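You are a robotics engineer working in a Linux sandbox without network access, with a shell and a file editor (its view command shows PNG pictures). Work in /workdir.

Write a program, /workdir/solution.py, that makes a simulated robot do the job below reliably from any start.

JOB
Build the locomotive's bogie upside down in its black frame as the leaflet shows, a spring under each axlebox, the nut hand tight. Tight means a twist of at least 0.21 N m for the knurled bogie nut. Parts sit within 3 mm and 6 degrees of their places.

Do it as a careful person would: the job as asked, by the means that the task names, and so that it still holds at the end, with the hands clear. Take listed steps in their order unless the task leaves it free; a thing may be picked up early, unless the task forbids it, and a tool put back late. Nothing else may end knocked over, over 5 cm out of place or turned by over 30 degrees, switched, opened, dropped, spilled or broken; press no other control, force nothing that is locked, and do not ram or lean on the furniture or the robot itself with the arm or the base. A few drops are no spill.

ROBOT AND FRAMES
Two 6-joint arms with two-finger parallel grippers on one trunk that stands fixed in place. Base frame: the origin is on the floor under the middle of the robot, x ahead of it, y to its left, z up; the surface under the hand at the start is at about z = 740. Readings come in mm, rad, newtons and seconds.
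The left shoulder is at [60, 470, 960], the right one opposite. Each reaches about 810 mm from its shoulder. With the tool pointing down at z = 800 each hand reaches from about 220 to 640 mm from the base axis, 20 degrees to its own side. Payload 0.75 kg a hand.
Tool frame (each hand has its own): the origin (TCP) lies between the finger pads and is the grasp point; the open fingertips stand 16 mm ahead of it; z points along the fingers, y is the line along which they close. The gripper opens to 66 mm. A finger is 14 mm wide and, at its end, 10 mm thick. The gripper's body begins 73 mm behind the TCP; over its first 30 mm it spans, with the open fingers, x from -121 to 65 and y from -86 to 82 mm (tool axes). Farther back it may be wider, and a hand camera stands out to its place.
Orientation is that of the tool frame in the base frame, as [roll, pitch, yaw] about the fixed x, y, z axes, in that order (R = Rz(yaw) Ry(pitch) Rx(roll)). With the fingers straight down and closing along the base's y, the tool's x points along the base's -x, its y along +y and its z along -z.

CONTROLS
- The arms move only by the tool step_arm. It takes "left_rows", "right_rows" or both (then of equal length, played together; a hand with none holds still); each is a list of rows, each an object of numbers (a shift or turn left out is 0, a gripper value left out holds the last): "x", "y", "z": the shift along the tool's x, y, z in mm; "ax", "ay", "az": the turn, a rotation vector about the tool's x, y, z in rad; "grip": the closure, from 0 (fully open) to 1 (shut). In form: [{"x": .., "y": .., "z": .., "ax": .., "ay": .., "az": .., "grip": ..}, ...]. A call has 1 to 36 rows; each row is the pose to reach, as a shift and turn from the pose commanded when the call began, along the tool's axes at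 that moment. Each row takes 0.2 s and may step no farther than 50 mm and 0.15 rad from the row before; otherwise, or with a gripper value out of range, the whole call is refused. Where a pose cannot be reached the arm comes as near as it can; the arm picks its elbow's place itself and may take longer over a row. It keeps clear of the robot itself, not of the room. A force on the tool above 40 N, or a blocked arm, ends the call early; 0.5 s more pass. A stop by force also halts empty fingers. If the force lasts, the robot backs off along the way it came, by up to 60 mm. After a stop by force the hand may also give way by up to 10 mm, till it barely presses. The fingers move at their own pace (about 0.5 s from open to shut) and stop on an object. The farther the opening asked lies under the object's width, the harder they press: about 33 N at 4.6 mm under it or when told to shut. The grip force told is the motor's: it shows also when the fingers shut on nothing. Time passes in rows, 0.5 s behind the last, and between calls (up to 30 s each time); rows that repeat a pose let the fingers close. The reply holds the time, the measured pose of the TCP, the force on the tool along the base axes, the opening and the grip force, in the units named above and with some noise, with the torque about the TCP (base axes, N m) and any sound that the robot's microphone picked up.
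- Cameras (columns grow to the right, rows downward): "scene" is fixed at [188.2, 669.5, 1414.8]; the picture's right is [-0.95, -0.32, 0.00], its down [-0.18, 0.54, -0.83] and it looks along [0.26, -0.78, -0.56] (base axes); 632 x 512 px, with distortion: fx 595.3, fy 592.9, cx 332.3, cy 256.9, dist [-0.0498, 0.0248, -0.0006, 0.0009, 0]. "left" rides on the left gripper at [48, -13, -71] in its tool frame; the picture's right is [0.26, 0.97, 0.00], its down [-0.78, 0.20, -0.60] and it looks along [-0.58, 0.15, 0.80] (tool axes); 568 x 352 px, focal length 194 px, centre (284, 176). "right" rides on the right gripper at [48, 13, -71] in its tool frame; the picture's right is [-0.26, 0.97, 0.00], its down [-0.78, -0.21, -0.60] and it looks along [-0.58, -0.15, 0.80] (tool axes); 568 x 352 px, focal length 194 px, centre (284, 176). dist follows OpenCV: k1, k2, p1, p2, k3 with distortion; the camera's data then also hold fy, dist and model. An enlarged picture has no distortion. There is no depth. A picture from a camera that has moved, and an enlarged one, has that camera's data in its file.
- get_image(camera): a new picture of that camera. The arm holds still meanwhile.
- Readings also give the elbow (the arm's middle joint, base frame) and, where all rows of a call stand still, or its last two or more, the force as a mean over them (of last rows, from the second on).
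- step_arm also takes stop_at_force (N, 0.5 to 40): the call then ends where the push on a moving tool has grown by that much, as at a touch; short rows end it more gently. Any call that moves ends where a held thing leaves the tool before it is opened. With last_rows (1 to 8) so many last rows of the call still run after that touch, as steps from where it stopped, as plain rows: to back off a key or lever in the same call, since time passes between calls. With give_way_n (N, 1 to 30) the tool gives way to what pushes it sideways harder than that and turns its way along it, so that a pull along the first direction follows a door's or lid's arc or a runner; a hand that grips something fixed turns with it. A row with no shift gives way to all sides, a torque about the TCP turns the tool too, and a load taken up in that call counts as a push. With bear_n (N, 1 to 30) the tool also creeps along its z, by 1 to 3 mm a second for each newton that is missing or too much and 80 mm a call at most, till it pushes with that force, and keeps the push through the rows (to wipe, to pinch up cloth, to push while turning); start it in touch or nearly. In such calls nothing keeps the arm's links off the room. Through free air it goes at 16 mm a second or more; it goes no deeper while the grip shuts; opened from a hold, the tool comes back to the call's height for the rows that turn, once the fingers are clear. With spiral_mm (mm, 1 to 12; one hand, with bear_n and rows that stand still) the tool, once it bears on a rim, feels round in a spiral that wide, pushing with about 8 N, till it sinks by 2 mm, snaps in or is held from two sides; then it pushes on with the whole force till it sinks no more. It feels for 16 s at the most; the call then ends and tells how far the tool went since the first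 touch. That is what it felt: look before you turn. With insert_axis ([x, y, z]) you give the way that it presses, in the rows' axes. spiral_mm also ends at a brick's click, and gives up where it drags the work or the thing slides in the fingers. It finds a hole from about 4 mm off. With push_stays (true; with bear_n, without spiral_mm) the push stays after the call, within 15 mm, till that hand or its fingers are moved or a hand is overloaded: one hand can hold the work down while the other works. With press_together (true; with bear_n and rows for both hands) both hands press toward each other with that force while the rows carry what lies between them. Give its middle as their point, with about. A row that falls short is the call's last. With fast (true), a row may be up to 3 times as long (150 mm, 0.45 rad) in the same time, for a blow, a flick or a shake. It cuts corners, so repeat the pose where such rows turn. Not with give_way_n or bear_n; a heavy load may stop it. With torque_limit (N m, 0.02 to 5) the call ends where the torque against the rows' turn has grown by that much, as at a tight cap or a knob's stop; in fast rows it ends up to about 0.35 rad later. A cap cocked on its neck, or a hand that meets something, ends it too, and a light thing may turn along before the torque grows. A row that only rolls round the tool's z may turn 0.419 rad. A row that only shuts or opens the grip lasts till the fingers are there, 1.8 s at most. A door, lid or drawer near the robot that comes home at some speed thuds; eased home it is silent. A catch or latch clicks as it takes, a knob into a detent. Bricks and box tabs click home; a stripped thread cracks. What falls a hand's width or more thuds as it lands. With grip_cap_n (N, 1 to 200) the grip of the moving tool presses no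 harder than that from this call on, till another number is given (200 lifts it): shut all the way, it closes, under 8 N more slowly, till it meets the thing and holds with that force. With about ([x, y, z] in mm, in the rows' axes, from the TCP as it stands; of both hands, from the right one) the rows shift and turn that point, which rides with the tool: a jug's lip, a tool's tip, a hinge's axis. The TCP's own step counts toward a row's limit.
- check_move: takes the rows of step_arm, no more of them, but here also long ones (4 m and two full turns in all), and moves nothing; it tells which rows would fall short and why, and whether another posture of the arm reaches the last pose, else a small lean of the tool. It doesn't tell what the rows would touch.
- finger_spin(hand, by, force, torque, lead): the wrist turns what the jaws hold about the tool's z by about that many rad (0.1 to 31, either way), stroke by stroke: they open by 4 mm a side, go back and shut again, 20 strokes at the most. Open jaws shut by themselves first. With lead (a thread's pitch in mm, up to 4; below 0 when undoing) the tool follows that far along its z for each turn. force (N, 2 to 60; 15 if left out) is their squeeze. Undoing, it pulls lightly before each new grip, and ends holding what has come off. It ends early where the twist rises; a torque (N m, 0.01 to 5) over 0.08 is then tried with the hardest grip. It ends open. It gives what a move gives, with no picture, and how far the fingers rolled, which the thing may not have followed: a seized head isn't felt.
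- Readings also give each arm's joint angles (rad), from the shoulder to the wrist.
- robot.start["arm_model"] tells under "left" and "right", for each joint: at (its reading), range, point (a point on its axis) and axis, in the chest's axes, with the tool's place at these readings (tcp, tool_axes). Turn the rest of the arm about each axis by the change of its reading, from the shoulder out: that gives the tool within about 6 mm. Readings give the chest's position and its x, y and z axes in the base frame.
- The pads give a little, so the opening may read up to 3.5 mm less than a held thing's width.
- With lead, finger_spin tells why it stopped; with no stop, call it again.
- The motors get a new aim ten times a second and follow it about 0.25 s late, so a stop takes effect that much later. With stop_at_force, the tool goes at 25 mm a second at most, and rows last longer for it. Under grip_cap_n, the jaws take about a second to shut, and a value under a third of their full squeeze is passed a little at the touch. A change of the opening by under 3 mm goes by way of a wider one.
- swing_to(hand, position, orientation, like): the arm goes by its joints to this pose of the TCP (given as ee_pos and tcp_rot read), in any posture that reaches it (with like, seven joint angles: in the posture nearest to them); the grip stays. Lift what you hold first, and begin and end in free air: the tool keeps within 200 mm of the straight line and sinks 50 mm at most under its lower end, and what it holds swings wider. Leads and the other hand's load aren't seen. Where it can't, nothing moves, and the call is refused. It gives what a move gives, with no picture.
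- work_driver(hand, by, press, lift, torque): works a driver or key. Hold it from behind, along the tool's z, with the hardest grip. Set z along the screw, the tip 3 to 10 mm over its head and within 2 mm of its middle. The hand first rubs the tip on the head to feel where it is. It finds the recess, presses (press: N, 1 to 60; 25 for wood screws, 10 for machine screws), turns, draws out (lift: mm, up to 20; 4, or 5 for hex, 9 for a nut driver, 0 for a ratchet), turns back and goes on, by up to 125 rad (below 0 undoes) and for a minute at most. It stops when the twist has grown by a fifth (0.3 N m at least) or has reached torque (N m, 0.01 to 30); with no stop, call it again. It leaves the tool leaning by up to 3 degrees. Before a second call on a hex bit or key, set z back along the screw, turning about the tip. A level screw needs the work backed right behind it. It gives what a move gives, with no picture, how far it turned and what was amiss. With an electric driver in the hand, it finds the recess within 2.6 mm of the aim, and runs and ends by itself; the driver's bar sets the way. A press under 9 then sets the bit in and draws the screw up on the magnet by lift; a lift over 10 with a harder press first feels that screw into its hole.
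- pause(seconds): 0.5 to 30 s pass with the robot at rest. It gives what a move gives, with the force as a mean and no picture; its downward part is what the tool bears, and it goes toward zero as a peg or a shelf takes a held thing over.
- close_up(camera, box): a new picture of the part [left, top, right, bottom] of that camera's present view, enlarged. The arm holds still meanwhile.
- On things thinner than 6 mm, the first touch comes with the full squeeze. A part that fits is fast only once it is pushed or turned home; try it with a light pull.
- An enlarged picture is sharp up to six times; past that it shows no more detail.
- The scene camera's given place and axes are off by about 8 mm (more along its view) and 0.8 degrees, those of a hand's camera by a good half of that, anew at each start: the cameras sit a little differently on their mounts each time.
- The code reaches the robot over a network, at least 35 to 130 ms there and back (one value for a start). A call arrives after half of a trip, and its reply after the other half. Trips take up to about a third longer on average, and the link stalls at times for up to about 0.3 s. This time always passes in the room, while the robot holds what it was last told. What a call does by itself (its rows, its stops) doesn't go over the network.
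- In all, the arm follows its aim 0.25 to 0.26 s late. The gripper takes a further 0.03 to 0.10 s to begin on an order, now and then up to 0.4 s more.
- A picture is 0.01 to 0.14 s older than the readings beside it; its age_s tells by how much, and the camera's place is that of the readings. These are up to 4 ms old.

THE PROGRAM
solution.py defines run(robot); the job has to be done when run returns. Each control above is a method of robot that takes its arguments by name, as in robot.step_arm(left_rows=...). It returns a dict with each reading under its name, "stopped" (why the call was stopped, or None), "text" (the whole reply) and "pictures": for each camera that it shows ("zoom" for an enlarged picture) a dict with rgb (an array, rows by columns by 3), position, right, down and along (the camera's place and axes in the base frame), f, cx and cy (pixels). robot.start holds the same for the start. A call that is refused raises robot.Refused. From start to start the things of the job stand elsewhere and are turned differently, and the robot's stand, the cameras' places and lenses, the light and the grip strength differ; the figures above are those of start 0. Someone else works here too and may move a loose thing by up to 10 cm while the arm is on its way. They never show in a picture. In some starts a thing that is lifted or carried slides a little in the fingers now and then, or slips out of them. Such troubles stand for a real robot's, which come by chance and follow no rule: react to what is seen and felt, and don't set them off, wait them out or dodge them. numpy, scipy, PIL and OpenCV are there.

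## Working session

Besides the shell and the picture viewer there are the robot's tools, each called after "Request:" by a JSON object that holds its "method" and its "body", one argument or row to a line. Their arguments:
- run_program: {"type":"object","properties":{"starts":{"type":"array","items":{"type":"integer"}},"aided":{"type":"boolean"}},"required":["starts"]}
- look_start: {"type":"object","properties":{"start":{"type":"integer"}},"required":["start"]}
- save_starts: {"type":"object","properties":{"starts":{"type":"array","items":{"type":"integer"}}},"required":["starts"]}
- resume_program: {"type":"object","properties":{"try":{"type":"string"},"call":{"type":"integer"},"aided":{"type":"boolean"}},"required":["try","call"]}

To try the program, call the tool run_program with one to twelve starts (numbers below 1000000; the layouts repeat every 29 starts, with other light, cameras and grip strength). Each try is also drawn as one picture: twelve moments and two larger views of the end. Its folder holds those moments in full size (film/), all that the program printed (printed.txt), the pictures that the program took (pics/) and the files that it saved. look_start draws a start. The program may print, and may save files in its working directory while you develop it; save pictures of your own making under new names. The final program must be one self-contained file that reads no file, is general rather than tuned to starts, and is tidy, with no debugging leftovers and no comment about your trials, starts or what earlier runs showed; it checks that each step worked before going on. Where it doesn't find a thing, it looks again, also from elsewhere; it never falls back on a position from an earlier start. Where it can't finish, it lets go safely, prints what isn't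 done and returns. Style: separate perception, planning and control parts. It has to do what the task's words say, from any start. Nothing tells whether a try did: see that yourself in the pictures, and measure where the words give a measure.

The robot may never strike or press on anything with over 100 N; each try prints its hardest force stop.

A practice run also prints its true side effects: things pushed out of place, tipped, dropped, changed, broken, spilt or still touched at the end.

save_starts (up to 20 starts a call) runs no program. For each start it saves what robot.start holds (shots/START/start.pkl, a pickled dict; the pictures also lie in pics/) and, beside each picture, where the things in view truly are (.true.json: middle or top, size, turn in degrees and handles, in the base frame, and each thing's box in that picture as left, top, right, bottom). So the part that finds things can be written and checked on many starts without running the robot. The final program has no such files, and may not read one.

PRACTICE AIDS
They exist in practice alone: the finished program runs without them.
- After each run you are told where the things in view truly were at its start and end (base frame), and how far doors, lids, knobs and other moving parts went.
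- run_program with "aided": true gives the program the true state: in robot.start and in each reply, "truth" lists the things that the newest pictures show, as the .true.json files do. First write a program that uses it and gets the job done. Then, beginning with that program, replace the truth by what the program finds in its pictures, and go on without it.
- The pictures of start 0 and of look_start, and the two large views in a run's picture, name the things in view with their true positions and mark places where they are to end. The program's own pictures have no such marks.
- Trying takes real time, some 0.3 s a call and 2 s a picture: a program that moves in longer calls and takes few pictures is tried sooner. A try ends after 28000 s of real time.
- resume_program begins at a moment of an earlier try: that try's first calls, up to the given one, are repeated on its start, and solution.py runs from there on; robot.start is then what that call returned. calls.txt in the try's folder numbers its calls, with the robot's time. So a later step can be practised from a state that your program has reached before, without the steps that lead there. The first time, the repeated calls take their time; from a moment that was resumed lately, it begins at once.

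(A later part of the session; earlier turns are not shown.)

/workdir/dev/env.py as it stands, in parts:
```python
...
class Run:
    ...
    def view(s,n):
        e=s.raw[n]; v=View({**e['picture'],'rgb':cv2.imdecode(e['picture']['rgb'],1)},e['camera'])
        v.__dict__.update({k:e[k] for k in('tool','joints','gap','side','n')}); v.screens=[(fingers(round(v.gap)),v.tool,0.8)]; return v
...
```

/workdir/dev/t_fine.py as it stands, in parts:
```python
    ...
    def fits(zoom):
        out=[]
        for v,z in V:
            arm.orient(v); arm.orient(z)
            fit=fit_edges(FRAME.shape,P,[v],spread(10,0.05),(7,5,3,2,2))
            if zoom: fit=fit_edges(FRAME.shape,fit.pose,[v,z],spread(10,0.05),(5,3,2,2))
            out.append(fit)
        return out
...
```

```bash
cd /workdir; cat > /tmp/d.py <<'E'
exec(open('/workdir/dev/t_plan.py').read().split("if __name__")[0])
r=Run('070_122')
import cv2
ims=[cv2.resize(r.view(n).rgb,(640,397)) for n in (131,134,140,144,146,148)]
im=np.vstack([np.hstack(ims[i:i+2]) for i in (0,2,4)])
cv2.imwrite('/tmp/a.png',im[...,::-1])
E
python3 /tmp/d.py; f=runs/070_start122/log.txt; grep -nE "SEATED wheel|  down |LEVELLED|SEATED axlebox" $f | sed -E 's/ +/ /g' | sed -n '5,70p' | cut -c1-100 | grep -v LEVELLED
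```

```text
372: down 0.57
380: SEATED axlebox 0.56 366 [ 0.44 -0.21 0.05 -0.52 0.21 -0.32] 
506: down 0.62
514: SEATED axlebox 0.58 420 [ 0.06 0.42 -2.87 3.54 -1.91 0.22] 
597: down 0.73
605: SEATED axlebox 0.56 369 [ 0.32 0.2 0.1 0.2 -0.77 -0.01] 
682: down 0.41
690: SEATED axlebox 0.61 368 [ 0.43 0.05 -0.91 0.04 -1.6 -0.19] 
753: down 9.71
762: SEATED wheel set 0.58 558 [-1.1 1.25 5.94 -9.68 -1.57 -0.75] 
795: SEATED wheel set 0.61 553 [-0.43 1.53 5.56 -8.88 -1.43 0.3 ] 
830: SEATED wheel set 0.62 560 [-0.88 1.39 5.66 -8.84 -1.43 -1.44] 
861: SEATED wheel set 0.57 561 [ 0.4 1.44 5.77 -10.08 -1.66 0.58] 
897: SEATED axlebox 0.62 411 [ 0.8 -0.55 -0.11 -0.33 -1.99 -0.15] 
903: SEATED axlebox 0.56 433 [ 0.37 -0.04 -3.65 -2.51 -2.62 0.33] 
908: SEATED axlebox 0.58 666 [-0.68 0.29 0.51 -0.83 1.56 0.33] 
968: down 9.43
977: SEATED wheel set 0.62 563 [-1.09 1.24 6. -8.88 -1.47 -1.37] 
1016: SEATED wheel set 0.65 542 [-1.65 1.05 5.28 -8.6 -1.27 -2.38] 
1061: SEATED wheel set 0.61 557 [-1.85 1.07 5.86 -8.8 -1.28 -2.97] 
1104: SEATED wheel set 0.61 550 [-1.62 1.04 5.53 -8.71 -1.23 -2.68] 
1144: SEATED axlebox 0.22 368 [-1.14 0.9 -3.82 1.14 1.51 2.06] 
1149: SEATED axlebox 0.31 534 [-0.8 0.43 3.18 -2.47 -1.15 0.06] 
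1154: SEATED axlebox 0.19 582 [ 0.78 -0.17 -0.36 2.97 -0.25 -0.01] 
1168: SEATED axlebox 0.57 449 [ 0.07 -0.14 -3.22 -3.25 -1.44 0.29] 
1279: down 0.18
1287: SEATED axlebox 0.53 385 [ 0.28 0.26 0.99 1.7 -1.62 0.29] 
1335: down 9.05
1344: SEATED wheel set 0.57 556 [-0.89 0.99 6.15 -9.72 -1.81 -0.93] 
1383: SEATED wheel set 0.66 550 [-2.09 0.89 5.44 -8.19 -1.45 -3.62] 
1420: SEATED wheel set 0.65 540 [-1.99 0.85 5.29 -8.48 -1.35 -3.24] 
1457: SEATED wheel set 0.65 551 [-1.81 1.09 5.44 -8.47 -1.08 -3.26] 
1497: SEATED axlebox 0.59 446 [-0.02 -0.12 -4.41 -2.66 -3.18 0.52] 
1502: SEATED axlebox 0.51 573 [ 0.67 -0.1 -2.84 -2.19 1.13 -0.36] 
1508: SEATED axlebox 0.56 366 [ 0.43 -0.27 -0.45 -0.46 -0.38 0.01] 
1556: down 9.1
1565: SEATED wheel set 0.56 578 [ -0.77 1.17 6.22 -10.45 -1.36 -0.98] 
1598: SEATED wheel set 0.41 505 [-0.3 -0.05 1.74 1.3 0.17 -1.11] 
1603: SEATED wheel set 0.4 535 [ 0.11 0.37 0.52 1.58 0.2 -0.21] 
1608: SEATED wheel set 0.33 542 [-0.45 -0.37 -0.38 0.24 0.03 -1.54] 
1658: SEATED axlebox 0.52 415 [ 0.2 -0.42 -4.46 -3.39 -0.55 0.44] 
1663: SEATED axlebox 0.48 517 [ 0.07 -0.21 -0.95 0.92 0.35 -0.22] 
1669: SEATED axlebox 0.55 386 [ 0.15 -0.38 0.62 1.25 -1.66 0.25] 
1722: down 9.63
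1731: SEATED wheel set 0.57 561 [ -1.22 1.09 5.59 -10.24 -1.33 -1.33] 
1766: SEATED wheel set 0.41 489 [-1.16 -0.3 1.77 1.13 0.15 -1.87] 
1771: SEATED wheel set 0.4 518 [-0.31 0.13 0.24 1.41 0.18 -0.88] 
1776: SEATED wheel set 0.32 548 [-0.47 -0.5 0.75 0.19 0.03 -0.79] 
1818: SEATED axlebox 0.54 423 [ 0.24 -0.4 -4.49 -3.17 -2.88 0.31] 
1823: SEATED axlebox 0.45 474 [-0.17 -0.09 -0.68 0.98 -1.19 -0.26] 
1829: SEATED axlebox 0.53 362 [ 0.11 -0.75 -0.86 0.27 -0.9 0.47] 
1879: down 9.45
1888: SEATED wheel set 0.56 558 [ -0.63 1.27 5.76 -10.42 -1.36 -0.43] 
1919: SEATED wheel set 0.4 510 [0.26 0.26 1.71 1.41 0.18 0.9 ] 
```

View /tmp/a.png

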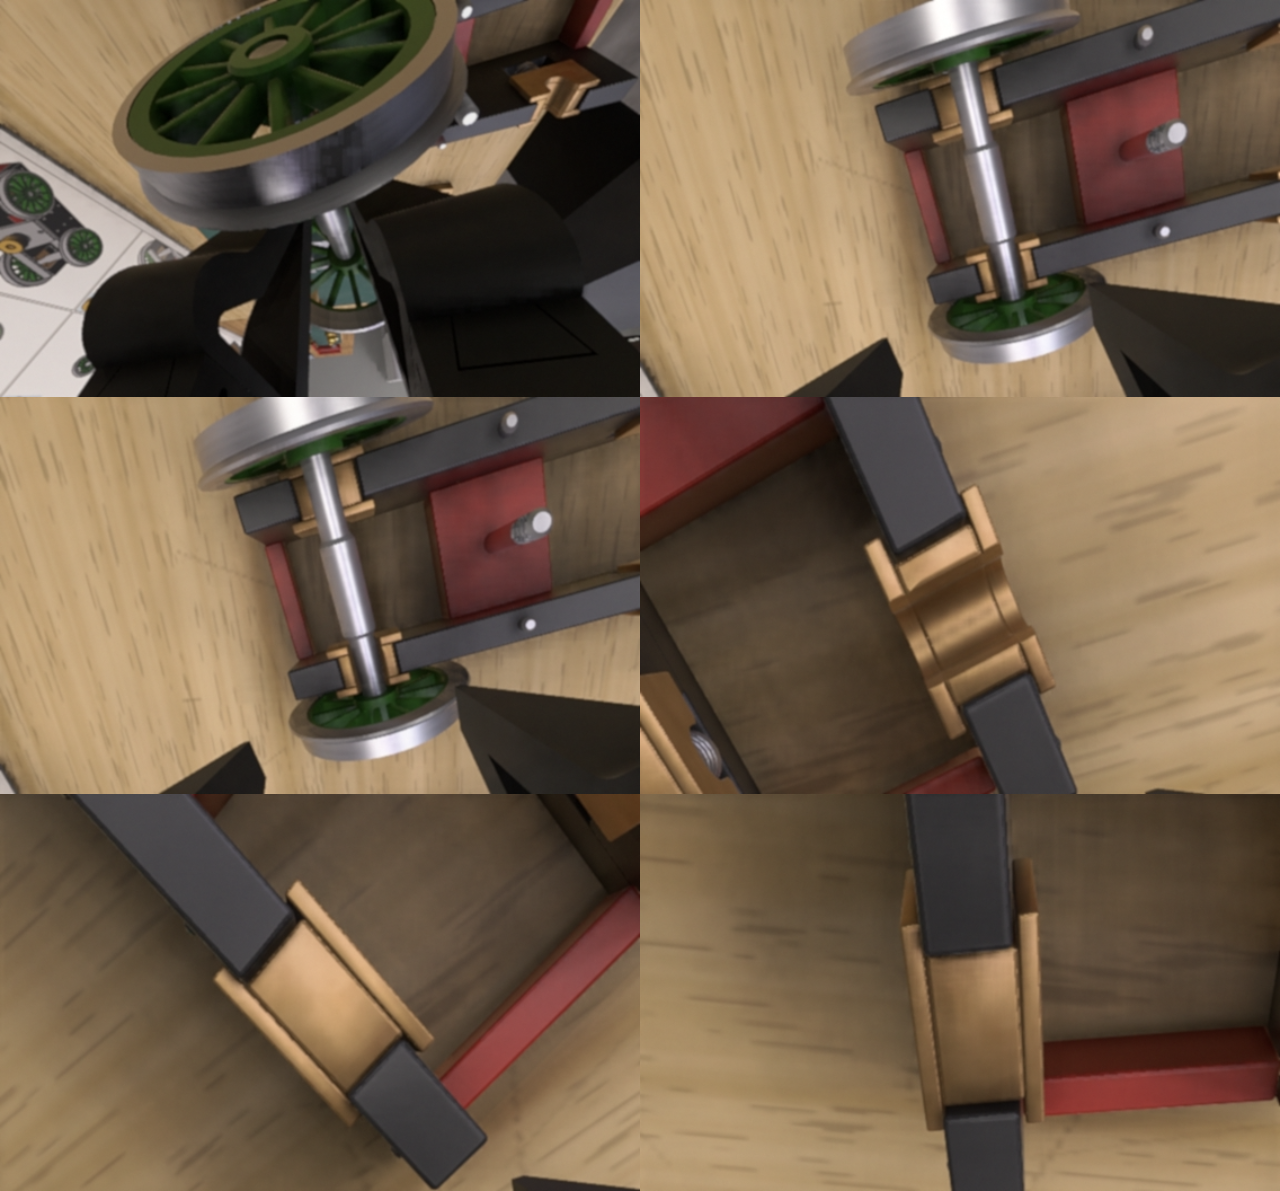

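```bash
cd /workdir; f=runs/070_start122/log.txt; sed -n '340,515p' $f | grep -vE '^\s+rows |ease |  frame' | sed -E 's/array//g; s/ +/ /g' | cut -c1-140 | grep -vE "^ view .* f 194"; grep -n "def axlebox_shape" -A22 src/b_shapes.py; grep -n "def fit_seated" -A22 src/d_stock.py;  grep -n "def refit(" -A32 src/d_stock.py | grep -v DEV
```

```text
 adapt [ 0.37 1.2 0.03 0.12 -0.04 -0.22] [0.06] 2.98
 grip -0.03 17.9 18.6 [-0.12 -0.14 -0.13 -0.33 0.01 -0.04]
 view 86 f 578
 held 0.51 597 [-0.36 -0.13 0.46 0.1 0.98 0.13] 
 view 88 f 581
 held 0.53 600 [-0.04 -0.03 0.06 0.17 0. 0.05] 
 down 0.57
 view 91 f 723
 SEATED axlebox 0.56 366 [ 0.44 -0.21 0.05 -0.52 0.21 -0.32] 
PLAN axlebox right table [ 412.69 -166.92 749.31] [ 496. -384. 753.52] cost 4.09 lean [22.4 47.5] 30.0 44.0 39.0 [-6.5 0. 13. ] t 367.4 cpu 
 view 92 f 503
 sight 0.82 True [ 412.35 -167.05 749.32] [-0.34 -0.13 0.02] 
 adapt [-0.34 -0.13 0.02 -0.18 -0.06 0.64] [0.16] 6.35
 grip 0.07 29.0 30.0 [ 0.47 0.17 -0.04 0.15 -0.25 0.16]
 view 93 f 761
 held 0.67 323 [-0.98 0.01 0.74 0.04 -3.97 1. ] 
PLAN axlebox right seat [ 496.93 -383.81 751. ] [ 429.66 -284.9 779.68] cost 0.38 lean [0. 0.39] 18.6 32.6 27.6 [0. 0. 8.] t 400.9 cpu 51.4
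 view 94 f 459
 sight 0.7 True [ 501.44 -391.24 751.01] [ 4.5 -7.44 0.01] 
 adapt [ 4.5 -7.44 0.01 0.05 -0.04 -0.05] [0.06] 2.99
 grip -1.09 18.1 18.6 [-0.32 0.02 -1.1 -0.21 0.39 -0.6 ]
 !! 263 step_arm stopped in row 15 (right hand): the held thing left the tool; the commanded {}
TROUBLE the axlebox has left the fingers
LOST axlebox [ 431.88 -288.22 838.68]
 view 95 f 482
 view 96 f 1166
 spot axlebox [ 469.99 -356.38 754. ] 0.64 [ 471.04 -355.98 751.01]
stock [('keep plate', ([476.68, -50.8 , 764.09]), 0.79), ('wheel set', ([497.95, 63.45, 791.65]), 0.58), ('wheel set', ([543.9 , 193.48, 782
PLAN axlebox right table [ 471.04 -355.98 751.01] [ 496. -384. 749.3] cost 2.74 lean [52.44 37.5 ] 30.0 44.0 39.0 [ 0. 0. 13.] t 425.9 cpu 5
 view 97 f 542
 sight 0.34 True [ 470.19 -353.76 751.08] [-0.85 2.23 0.07] 
 view 98 f 484
 sight 0.71 True [ 469.72 -354.68 755. ] [-1.32 1.31 3.99] 
PLAN axlebox right table [ 469.72 -354.68 755. ] [ 496. -384. 755.] cost 0.36 lean [0.02 0. ] 18.6 32.6 27.6 [0. 0. 8.] t 449.3 cpu 58.6
 view 99 f 546
 sight 0.73 True [ 471. -355.81 751. ] [ 1.28 -1.13 -4.01] 
PLAN axlebox right seat [ 471. -355.81 751. ] [ 429.66 -284.9 779.68] cost 0.38 lean [0.1 0.39] 18.6 32.6 27.6 [0. 0. 8.] t 458.3 cpu 59.7
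 view 100 f 528
 sight 0.71 True [ 470.66 -355.8 751. ] [-0.35 0.01 0. ] 
 adapt [-0.35 0.01 0. -0.01 0.01 0.11] [0.06] 2.95
 grip 0.42 18.0 18.6 [-0.66 -0.17 -0.18 -0.08 0.06 0.1 ]
 view 101 f 580
 held 0.52 602 [-0.49 -0.19 0.21 0.35 -0.35 -0.17] 
 view 103 f 582
 held 0.52 601 [ 0.02 -0.01 -0.01 -0.05 -0.21 -0.01] 
 down 0.62
 view 106 f 730
 SEATED axlebox 0.58 420 [ 0.06 0.42 -2.87 3.54 -1.91 0.22] 
PLAN axlebox left table [297.11 143.63 757.77] [368. 0. 761.] cost 0.92 lean [15. 15.] 18.6 32.6 27.6 [ 0. 0. 11.] t 169.1 cpu 63.0
75:def axlebox_shape():
76-    shape, wide, inner, groove = Shape(0.7), 9.3, 6.6, 5.35
77-    arc = [(groove * math.cos(a), 4.9 - groove * math.sin(a)) for a in np.linspace(0, math.pi / 2, 6)]
78-    for side in (1, -1):
79-        for (x0, z0), (x1, z1) in zip(arc, arc[1:]):
80-            shape.solid([(side * x, y, z) for y in (-wide, wide)
81-                         for x, z in ((x0, z0), (x1, z1), (x0, -10.99), (x1, -10.99))], edges=False)
82-            for y in (-wide, wide):
83-                shape.line((side * x0, y, z0), (side * x1, y, z1))
84-        shape.solid([(side * x, y, z) for y in (-inner, inner) for x, z in
85-                     ((groove, -11), (8.7, -11), (10.9, -7), (10.9, 10.5), (groove + 1.3, 10.5), (groove, 8))])
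86-        for face in (1, -1):
87-            shape.solid([(side * x, face * y, z) for x in (groove, 15)
88-                         for y, z in ((wide, -11), (inner + 1.5, -11), (inner, -7), (inner, 11), (wide, 11))])
89-        shape.line((-groove, side * wide, -11), (groove, side * wide, -11))
90-    return shape.finish()
91-
92-
93-def wheel_set_shape():
94-    """The axle lies along z."""
95-    shape = Shape(2.0)
96-    shape.lathe([(6.5, -15.6), (6.5, 15.6)])
97-    for side in (pose(), pose(rotation=rot_x(math.pi))):
152:    def fit_seated(self, part, view):
153-        """The fit of a part near where it should sit; a wheel set may also hang by one hub on its axlebox."""
154-        view, shape, reaches = view.screened(self.room(part).bodies), part.kind.shape, (10, 7, 5, 3, 3, 2)
155-        fit = fit_edges(shape, part.pose, [view], spread(3, 0.1), reaches)
156-        slid = slide_search(shape, part.pose, view, 6 * view.scale_at(part.middle)).pose
157-        others = [fit_edges(shape, slid, [view], spread(4, 0.1), reaches, part.pose)]
158-        for end in (part.pose[:3, 2], -part.pose[:3, 2]) if part.kind is WHEEL_SET else ():
159-            hung = nudged(part.pose, np.r_[5.5 * EZ - 2 * end, rad(9) * np.cross(end, EZ)])
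160-            others.append(fit_edges(shape, hung, [view], spread(4, 0.1), reaches))
161-        fit = max([fit] + [other for other in others if other.score > fit.score + 0.08], key=lambda fit: fit.score)
162-        fit.pose = aligned(part.kind, fit.pose, part.pose)
163-        return fit
164-
165-
166-def slips_of(kind):
167-    """How a held part may be off its grasp: along the tool's x and z, and by a swing (degrees).
168-
169-    A spring's picture does not tell its distance well enough to allow for both shifts at once.
170-    """
171-    if kind is SPRING:
172-        return np.array([(x, 0, 0) for x in np.arange(-2.5, 2.1, 0.25)] + [(0, z, 0) for z in np.arange(2.75, 7.1, 0.25)])
173-    swings = np.arange(-20, 21, 2 if kind in LARGE else 4)
174-    return np.stack(np.meshgrid(np.arange(-6, 6.1, 0.5), np.arange(-8 if kind is NUT else -3, 8.1, 0.5), swings), -1).reshape(-1, 3)
102:    def refit(self, part, view):
103-        """The fit of a loose part near where it was last seen."""
104-        propped = self.ground.float_of(*part.body) > 2 or part.kind.rest_of(part.pose)[2] > rad(8)
105-        if self.in_frame(part) and part.kind is SPRING and propped:
106-            axes = [part.pose[:3, 2], *SLANTS[np.abs(SLANTS @ part.pose[:3, 2]) > 0.9]]
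107-            return fit_coil([view], part.middle, axes, (6, 6, 0), [other.body for other in self.of(SPRING) if other is not part])
108-        if self.in_frame(part) and (part.kind in LARGE or propped):
109-            return self.fit_seated(part, view)
110-        if part.kind in SMALL:
111-            return recognise(part.kind, view, part.middle, self.ground, self.bodies(part), part.pose)
112-        view, shape = view.screened(self.room(part).bodies), part.kind.shape
113-        starts = (part.pose, slide_search(shape, part.pose, view, 20 * view.scale_at(part.middle)).pose)
114-        starts = [fit_edges(shape, start, [view], spread((15, 15, 4), 0.15), (14, 10, 7)).pose for start in starts]
115-        return max((fit_lying(part.kind, start, view, self.ground) for start in starts), key=lambda fit: fit.score)
116-
117-    def hunt_frame(self, view):
118-        """The fit of the frame after it has been moved."""
119-        frame = self.frame
120-        guesses = [flat_pose(*frame.middle[:2] + (x, y), yaw_of(frame.pose) + yaw)
121-                   for x in (-70, 0, 70) for y in (-70, 0, 70) for yaw in np.radians(np.arange(-84, 85, 8))]
122-        guesses = [guess for guess in guesses if view.sees(guess[None, :3, 3] + 30 * EZ, 20)[0]] or [frame.pose]
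123-        fits, before = [], frame.pose
124-        for slid in best_slides(FRAME.shape, guesses, view.screened([part.body for part in self.loose()]), 42, 4):
125-            self.move_frame(self.ground.lay(FRAME, slid.pose, view.eye))
126-            fits.append(self.refit_frame([view]))
127-        self.move_frame(before)
128-        return max(fits, key=lambda fit: fit.score * (fit.count > 300))
129-
130-    def refit_frame(self, views):
131-        """The fit of the frame near where it was last seen; the first view is a wide one."""
132-        frame = self.frame
133-        wide = views[0].screened([part.body for part in self.loose()], 2.0).screened([part.body for part in self.riders()])
134-        expected = flat_pose(*frame.middle[:2], yaw_of(frame.pose))
```

```bash
cd /workdir; grep -n "^def \|^class \|^[A-Z_, ]* = " src/d_scene.py | cut -c1-170; sed -n '/^def recognise/,/^def [a-z_]*(.*):$/p' src/d_scene.py | grep -v DEV; grep -n "^AXLEBOX" -A3 src/*.py
```

```text
6:GRID_LOW, CELL = vec(120.0, -760.0), 2.0
7:GRID = np.dstack(np.meshgrid(np.arange(GRID_LOW[0], 940, CELL), np.arange(GRID_LOW[1], 640, CELL), indexing="ij"))
10:def at(grid, points):
16:def disc(radius):
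20:def patches(mask, least):
28:def closed(mask, radius):
32:def silhouettes(view, bodies, margin=0):
44:def own_fingers(view):
48:HOLDERS = {WASHER: (WASHER_REST, 4.0), KEEP_PLATE: (KEEP_PLATE_REST, 30.0)}
51:class Ground:
54:    LEAFLET_SLOPE, LEAFLET_TOP, OTHER_PARTS_TOP, CLOTH_TOP = 2.1, 280.0, 122.0, 78.0
55:    NEXT_BENCH, NEXT_KIT = 52.0, 160.0
168:class Part:
197:LYING_FLAT, LEANING = spread((15, 15, 0.1), (0.003, 0.003, 0.3)), spread((15, 15, 0.3), 0.25)
198:ANY_POSE = spread((15, 15, 1), 0.25)
201:def levelled(kind, place):
206:def fit_lying(kind, place, view, ground):
224:def best_slides(shape, guesses, view, reach, count):
232:def find_large(kind, view, ground, explained):
247:def spots_of(kind, view, ground, explained):
264:def ribbing(place, view):
274:def climb(measure, place, sizes=(2.0, 2.0, 1.0, 1.0, 0.5)):
287:class Scrutiny:
337:def recognise(kind, view, spot, ground, bodies, known=None):
def recognise(kind, view, spot, ground, bodies, known=None):
    """The likeliest pose of a small part near the spot.

    A pose that was known before, and the usual ways of lying, win over others that fit as well.
    """
    def merit(fit):
        familiar = known is not None and norm(difference(aligned(kind, fit.pose, known), known)[3:]) < rad(12)
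        return fit.score + 0.02 * fit.flat + 0.04 * familiar - 0.05 * (kind.rest_of(fit.pose)[0] > 1) - 0.002 * fit.pose[2, 3]

    scrutiny, size = Scrutiny(kind, view, spot, ground, bodies), kind.shape.radius
    on_edge = abs(ground.beyond_board(spot)) < size + 10
    rounds = [(kind.rests[:1], (0,))] + [(kind.rests[:1], (0.3, 0.55, 0.8))] * int(on_edge) + [(kind.rests[1:], (0,))]
    fits = [Fit(pose(spot), 0.0, 0)]
    if known is not None:
        fits += map(scrutiny.judged, (known, best_slides(kind.shape, [known], scrutiny.coarse, 0.6 * size, 1)[0].pose))
    for rests, tilts in rounds:
        if rests and not any(fit.flat and fit.score > 0.85 for fit in fits):
            fits += map(scrutiny.judged, scrutiny.guesses(rests, tilts))
    best = max(fits, key=merit)
    ray = best.pose[:3, 3] - view.eye
    for rise in (-BOARD_HEIGHT, BOARD_HEIGHT) if on_edge else ():
        other = ground.lay(kind, shifted(best.pose, ray * rise / ray[2]), view.eye)
        if abs(other[2, 3] - best.pose[2, 3]) > BOARD_HEIGHT / 2:
            return max(best, scrutiny.judged(other), key=merit)
    return best
src/b_shapes.py:185:AXLEBOX = Kind("axlebox", axlebox_shape(), "bronze", 4, 0.5, [(EZ, HALF), (EY, WHOLE), (EX, WHOLE), (-EZ, HALF)], TWOFOLD)
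src/b_shapes.py-186-WHEEL_SET = Kind("wheel set", wheel_set_shape(), "green", 2, 4.2, [(EX, HALF), (EZ, 0)], ROUND_BOTH_WAYS)
src/b_shapes.py-187-KEEP_PLATE = Kind("keep plate", keep_plate_shape(), "steel", 1, 2.2, [(EZ, HALF), (-EZ, HALF)], TWOFOLD)
src/b_shapes.py-188-WASHER = Kind("washer", washer_shape(), "steel", 1, 0.1, [(EZ, 0)], ROUND_BOTH_WAYS)
```

```bash
cd /workdir; sed -n '287,336p' src/d_scene.py; grep -n "def fit_edges" -A62 src/c_vision.py | grep -v DEV | cut -d- -f2- | head -90; cat > /tmp/d.py <<'E'
exec(open('/workdir/dev/t_plan.py').read().split("if __name__")[0])
r=Run('070_122')
import cv2
ims=[cv2.resize(r.view(n).rgb,(426,264)) for n in (94,97,98,99,100,106)]
im=np.vstack([np.hstack(ims[i:i+3]) for i in (0,3)])
cv2.imwrite('/tmp/a.png',im[...,::-1])
print(len(r.fits), r.fits[:2] if isinstance(r.fits,list) else list(r.fits.items())[:2])
E
python3 /tmp/d.py | cut -c1-600; grep -n "SEATED\|note_fit\|keep_fit" src/i_job.py | cut -c1-200; grep -n "class Run" -A25 dev/env.py
```

```text
class Scrutiny:
    """Weighs the ways in which a small part may lie near a spot, by its edges and its colour."""

    def __init__(self, kind, view, spot, ground, bodies):
        self.kind, self.spot, self.ground, self.eye = kind, spot, ground, view.eye
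        size, view = kind.shape.radius, view.screened([body for body in bodies if body[0] is not RIM])
        self.coarse, self.fine = view.cut(spot, 2 * size + 8, size / 36), view.cut(spot, 2 * size + 8, size / 64)
        self.explained = silhouettes(self.fine, bodies + own_fingers(view), 1)
        self.mask = closed(ground.pixels_of(kind.material, self.fine), 0.8 * self.fine.scale_at(spot))

    def overlap(self, place):
        """How well the part's outline and the pixels of its material agree, from 0 to 1."""
        inside, scale = silhouettes(self.fine, [(self.kind.shape, place)]), self.fine.scale_at(place[:3, 3])
        apart = cv2.distanceTransform((~inside).astype(np.uint8), cv2.DIST_L2, 3) / scale
        stray = (apart > 0.6) & (apart < 4) & self.mask & ~self.explained
        shown = inside & (self.mask | ~self.explained)
        return float((self.mask & inside).sum() / (shown.sum() + stray.sum() + 0.2 * (inside & ~shown).sum() + 1))

    def judged(self, guess):
        """The fit that starts from the guess."""
        kind, guess = self.kind, self.ground.lay(self.kind, guess, self.eye)
        if kind is SPRING and kind.rest_of(guess)[0]:
            return self.lying_spring(guess)
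        fit = fit_lying(kind, fit_edges(kind.shape, guess, [self.coarse], LEANING, (4, 3)).pose, self.fine, self.ground)
        fit.score *= min(1.0, fit.count / (0.6 * len(kind.shape.outline(apply(inverse(fit.pose), self.eye))[0])))
        if kind is SPRING and abs(fit.pose[:3, 2] @ unit(self.eye - fit.pose[:3, 3])) < 0.7:
            fit.score = min(fit.score, ribbing(fit.pose, self.fine))
        fit.parts = fit.score, self.overlap(fit.pose)  # DEV
        fit.score = math.sqrt(fit.score * self.overlap(fit.pose))
        return fit

    def lying_spring(self, guess):
        """A spring on its side has a ragged outline; its coils tell more."""
        guess = self.ground.lay(SPRING, climb(self.overlap, levelled(SPRING, guess), (2.0, 2.0)).pose, self.eye)
        guess = max((nudged(guess, yaw * np.eye(6)[5]) for yaw in np.arange(0, HALF, rad(12))), key=lambda p: ribbing(p, self.fine))
        if ribbing(guess, self.fine) < 0.3:
            return Fit(guess, 0.0, 0)
        fit = climb(lambda place: math.sqrt(ribbing(place, self.fine) * self.overlap(place)), guess)
        fit.pose, fit.flat = self.ground.lay(SPRING, fit.pose, self.eye), True
        return fit

    def guesses(self, rests, tilts):
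        """The few poses in these rests, tilted over the board's edge, that the edges bear out best."""
        kind, hinge = self.kind, np.cross(EZ, self.ground.downhill(self.spot))
        places = [self.ground.lay(kind, pose(self.spot, turn(tilt * hinge) @ kind.lying(up, yaw)), self.eye)
                  for tilt in tilts for up, span in rests for yaw in np.arange(0, span + 0.01, rad(12.5))]
        count = 1 if kind is SPRING and rests[0][1] else 3
        return [slid.pose for slid in best_slides(kind.shape, places, self.coarse, 0.6 * kind.shape.radius + 3, count)]


146:def fit_edges(shape, place, views, prior, reaches=(8, 5, 3, 3, 2), expected=None):
    """Move the shape till its edges lie on those of the views; prior ties it to the expected pose."""
    expected = place if expected is None else expected
    score, count, information = 0.0, 0, np.zeros((6, 6))
    for reach in reaches:
        rates, offsets, weights = [np.zeros((0, 6))], [np.zeros(0)], [np.zeros(0)]
        for view in views:
            points, pixels, normals = view.edges_of(shape, place)
            if len(points):
                offset, weight = view.nearest_edges(pixels, normals, reach)
                rate = view.pixel_rates(points, normals)
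                rates.append(np.c_[rate, np.cross(points - place[:3, 3], rate)])
                offsets.append(offset)
                weights.append(weight)
        rates, offsets, weights = np.vstack(rates), np.concatenate(offsets), np.concatenate(weights)
        if len(offsets) < 8:
            return Fit(place, 0.0, 0, information)
        pull, step = prior @ difference(expected, place), np.zeros(6)
        for width in (0.6 * reach, 0.45 * reach, 0.35 * reach):
            robust = weights / (1 + ((offsets - rates @ step) / width) ** 2) ** 2
            weighted = rates * (robust / (1.5 * max(width, 1.0)) ** 2)[:, None]
            information = weighted.T @ rates
            step = np.linalg.solve(information + prior, weighted.T @ offsets + pull)
        place = nudged(place, step)
        score = float(np.mean(weights * np.exp(-0.5 * ((offsets - rates @ step) / 1.2) ** 2)))
        count = len(offsets)
    return Fit(place, score, count, information)


def slide_search(shape, place, view, reach, most=300):
    """The shape slid across the view, by up to reach pixels, to where most edges bear it out."""
    points, pixels, normals = view.edges_of(shape, place)
    if len(points) < 8:
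        return Fit(place, 0.0, 0)
    pick = np.linspace(0, len(points) - 1, min(most, len(points))).astype(int)
    maps = edge_maps(view)
    reach = min(int(reach), EDGE_MAP_RIM)
    total = np.zeros((2 * reach + 1, 2 * reach + 1), np.float32)
    for (u, v), index in zip(np.round(pixels[pick]).astype(int) + EDGE_MAP_RIM, map_for(normals[pick])):
        total += maps[index][v - reach:v + reach + 1, u - reach:u + reach + 1]
    v, u = np.unravel_index(total.argmax(), total.shape)
    middle = points.mean(0)
    ray = view.rays(view.project(middle) + vec(u - reach, v - reach))
    shift = view.eye + ray * norm(middle - view.eye) - middle
    return Fit(shifted(place, shift), float(total[v, u]) / len(pick), len(points))


def edge_support(shape, place, view, changes):
    """How well the view's edges bear out the shape after each of these small changes (poses in its own axes)."""
    points, _, normals = view.edges_of(shape, place)
    if len(points) < 8:
        return np.zeros(len(changes))
    pick = np.linspace(0, len(points) - 1, min(160, len(points))).astype(int)
    maps, moved = np.array(edge_maps(view)), place @ changes
    pixels = view.project(apply(inverse(place), points[pick]) @ moved[:, :3, :3].transpose(0, 2, 1) + moved[:, None, :3, 3])
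    u, v = np.moveaxis(np.clip(pixels, -9, view.size + 9).round().astype(int) + EDGE_MAP_RIM, -1, 0)
    return maps[map_for(normals[pick]), v, u].mean(1)


EDGE_MAP_RIM, EDGE_MAP_COUNT = 160, 12


def map_for(normals):
344 [(26, 'washer', array([[  1.  ,  -0.  ,   0.  , 348.01],
       [  0.  ,   1.  ,   0.  ,  52.96],
       [ -0.  ,  -0.  ,   1.  , 752.  ],
       [  0.  ,   0.  ,   0.  ,   1.  ]]), 0.2669613423227368, [(None, array([[ -0.94,  -0.35,   0.  , 298.63],
       [ -0.35,   0.94,  -0.01,  -4.89],
       [  0.  ,  -0.01,  -1.  , 993.16],
       [  0.  ,   0.  ,   0.  ,   1.  ]]))]), (27, 'washer', array([[  1.  ,   0.01,   0.  , 290.81],
       [ -0.01,   1.  ,   0.  ,  67.4 ],
       [ -0.  ,  -0.  ,   1.  , 742.  ],
       [  0.  ,   0.  ,   0.  ,   1.  ]]), 0.22598921482090784, [(None, array([[ -0.94,  -0.35,   0.  , 298.63],
       [ -0.35,   0.94,  -0.01,  -4.79],
       [  0.  ,  -0.01,  -1.  , 993.16],
       [  0.  ,   0.  ,   0.  ,   1.  ]]))])]
8:SEATED = {SPRING: 0.4, AXLEBOX: 0.42, WHEEL_SET: 0.45, KEEP_PLATE: 0.55, WASHER: 0.6, NUT: 0.6}
104:        note_fit(view, part.kind, fit)  # DEV
107:        seen = fit.score > SURE[part.kind] - 0.07 or unmoved and fit.score > SEATED[part.kind]
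194:        note_fit(view, part.kind, fit)  # DEV
246:            note_fit(view, FRAME, fit)  # DEV
396:            if part.kind is WHEEL_SET and fits and fits[-1].score > SEATED[WHEEL_SET]:
409:            log("  SEATED", part.kind.name, fit.score, fit.count, off * np.r_[1, 1, 1, 57, 57, 57], truth_near(part, self))  # DEV
410:            note_fit(view, part.kind, fit)  # DEV
412:            if fit.score > SEATED[part.kind] and in_place and norm(off[3:5]) < rad(MOST_TILT[part.kind]):
417:        log("  UNSEATED")  # DEV
419:        if best and best.score > SEATED[part.kind]:
445:                if fit.score > SEATED[NUT]:
50:class Run:
51-    def __init__(s,run):
52-        s.d=rundir(run); s.raw={e['n']:e for f in _g.glob(s.d+'/views*.pks') for e in stream(f)}
53-        s.fits=stream(s.d+'/fits.pks') if os.path.exists(s.d+'/fits.pks') else []
54-    def view(s,n):
55-        e=s.raw[n]; v=View({**e['picture'],'rgb':cv2.imdecode(e['picture']['rgb'],1)},e['camera'])
56-        v.__dict__.update({k:e[k] for k in('tool','joints','gap','side','n')}); v.screens=[(fingers(round(v.gap)),v.tool,0.8)]; return v
57-    def job(s,k=-1): return load_job(sorted(_g.glob(s.d+'/job_*.pk'))[k])
58-    def show(s,ns,cols=4,size=300,half=None,overlay=True):
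59-        ims=[];lab=[]
60-        for n in ns:
61-            v=s.view(n); F=[f for f in s.fits if f[0]==n]
62-            if half and F: v=v.cut(F[0][2][:3,3],half,0.01)
63-            k=size/v.size[0]
64-            ims.append(draw(v,[(BYNAME[f[1]].shape,f[2]) for f in F] if overlay else [],k,0.7)); lab.append('%d %s'%(n,' '.join('%.2f'%f[3] for f in F)))
65-        tile(ims,cols,labels=lab)
```

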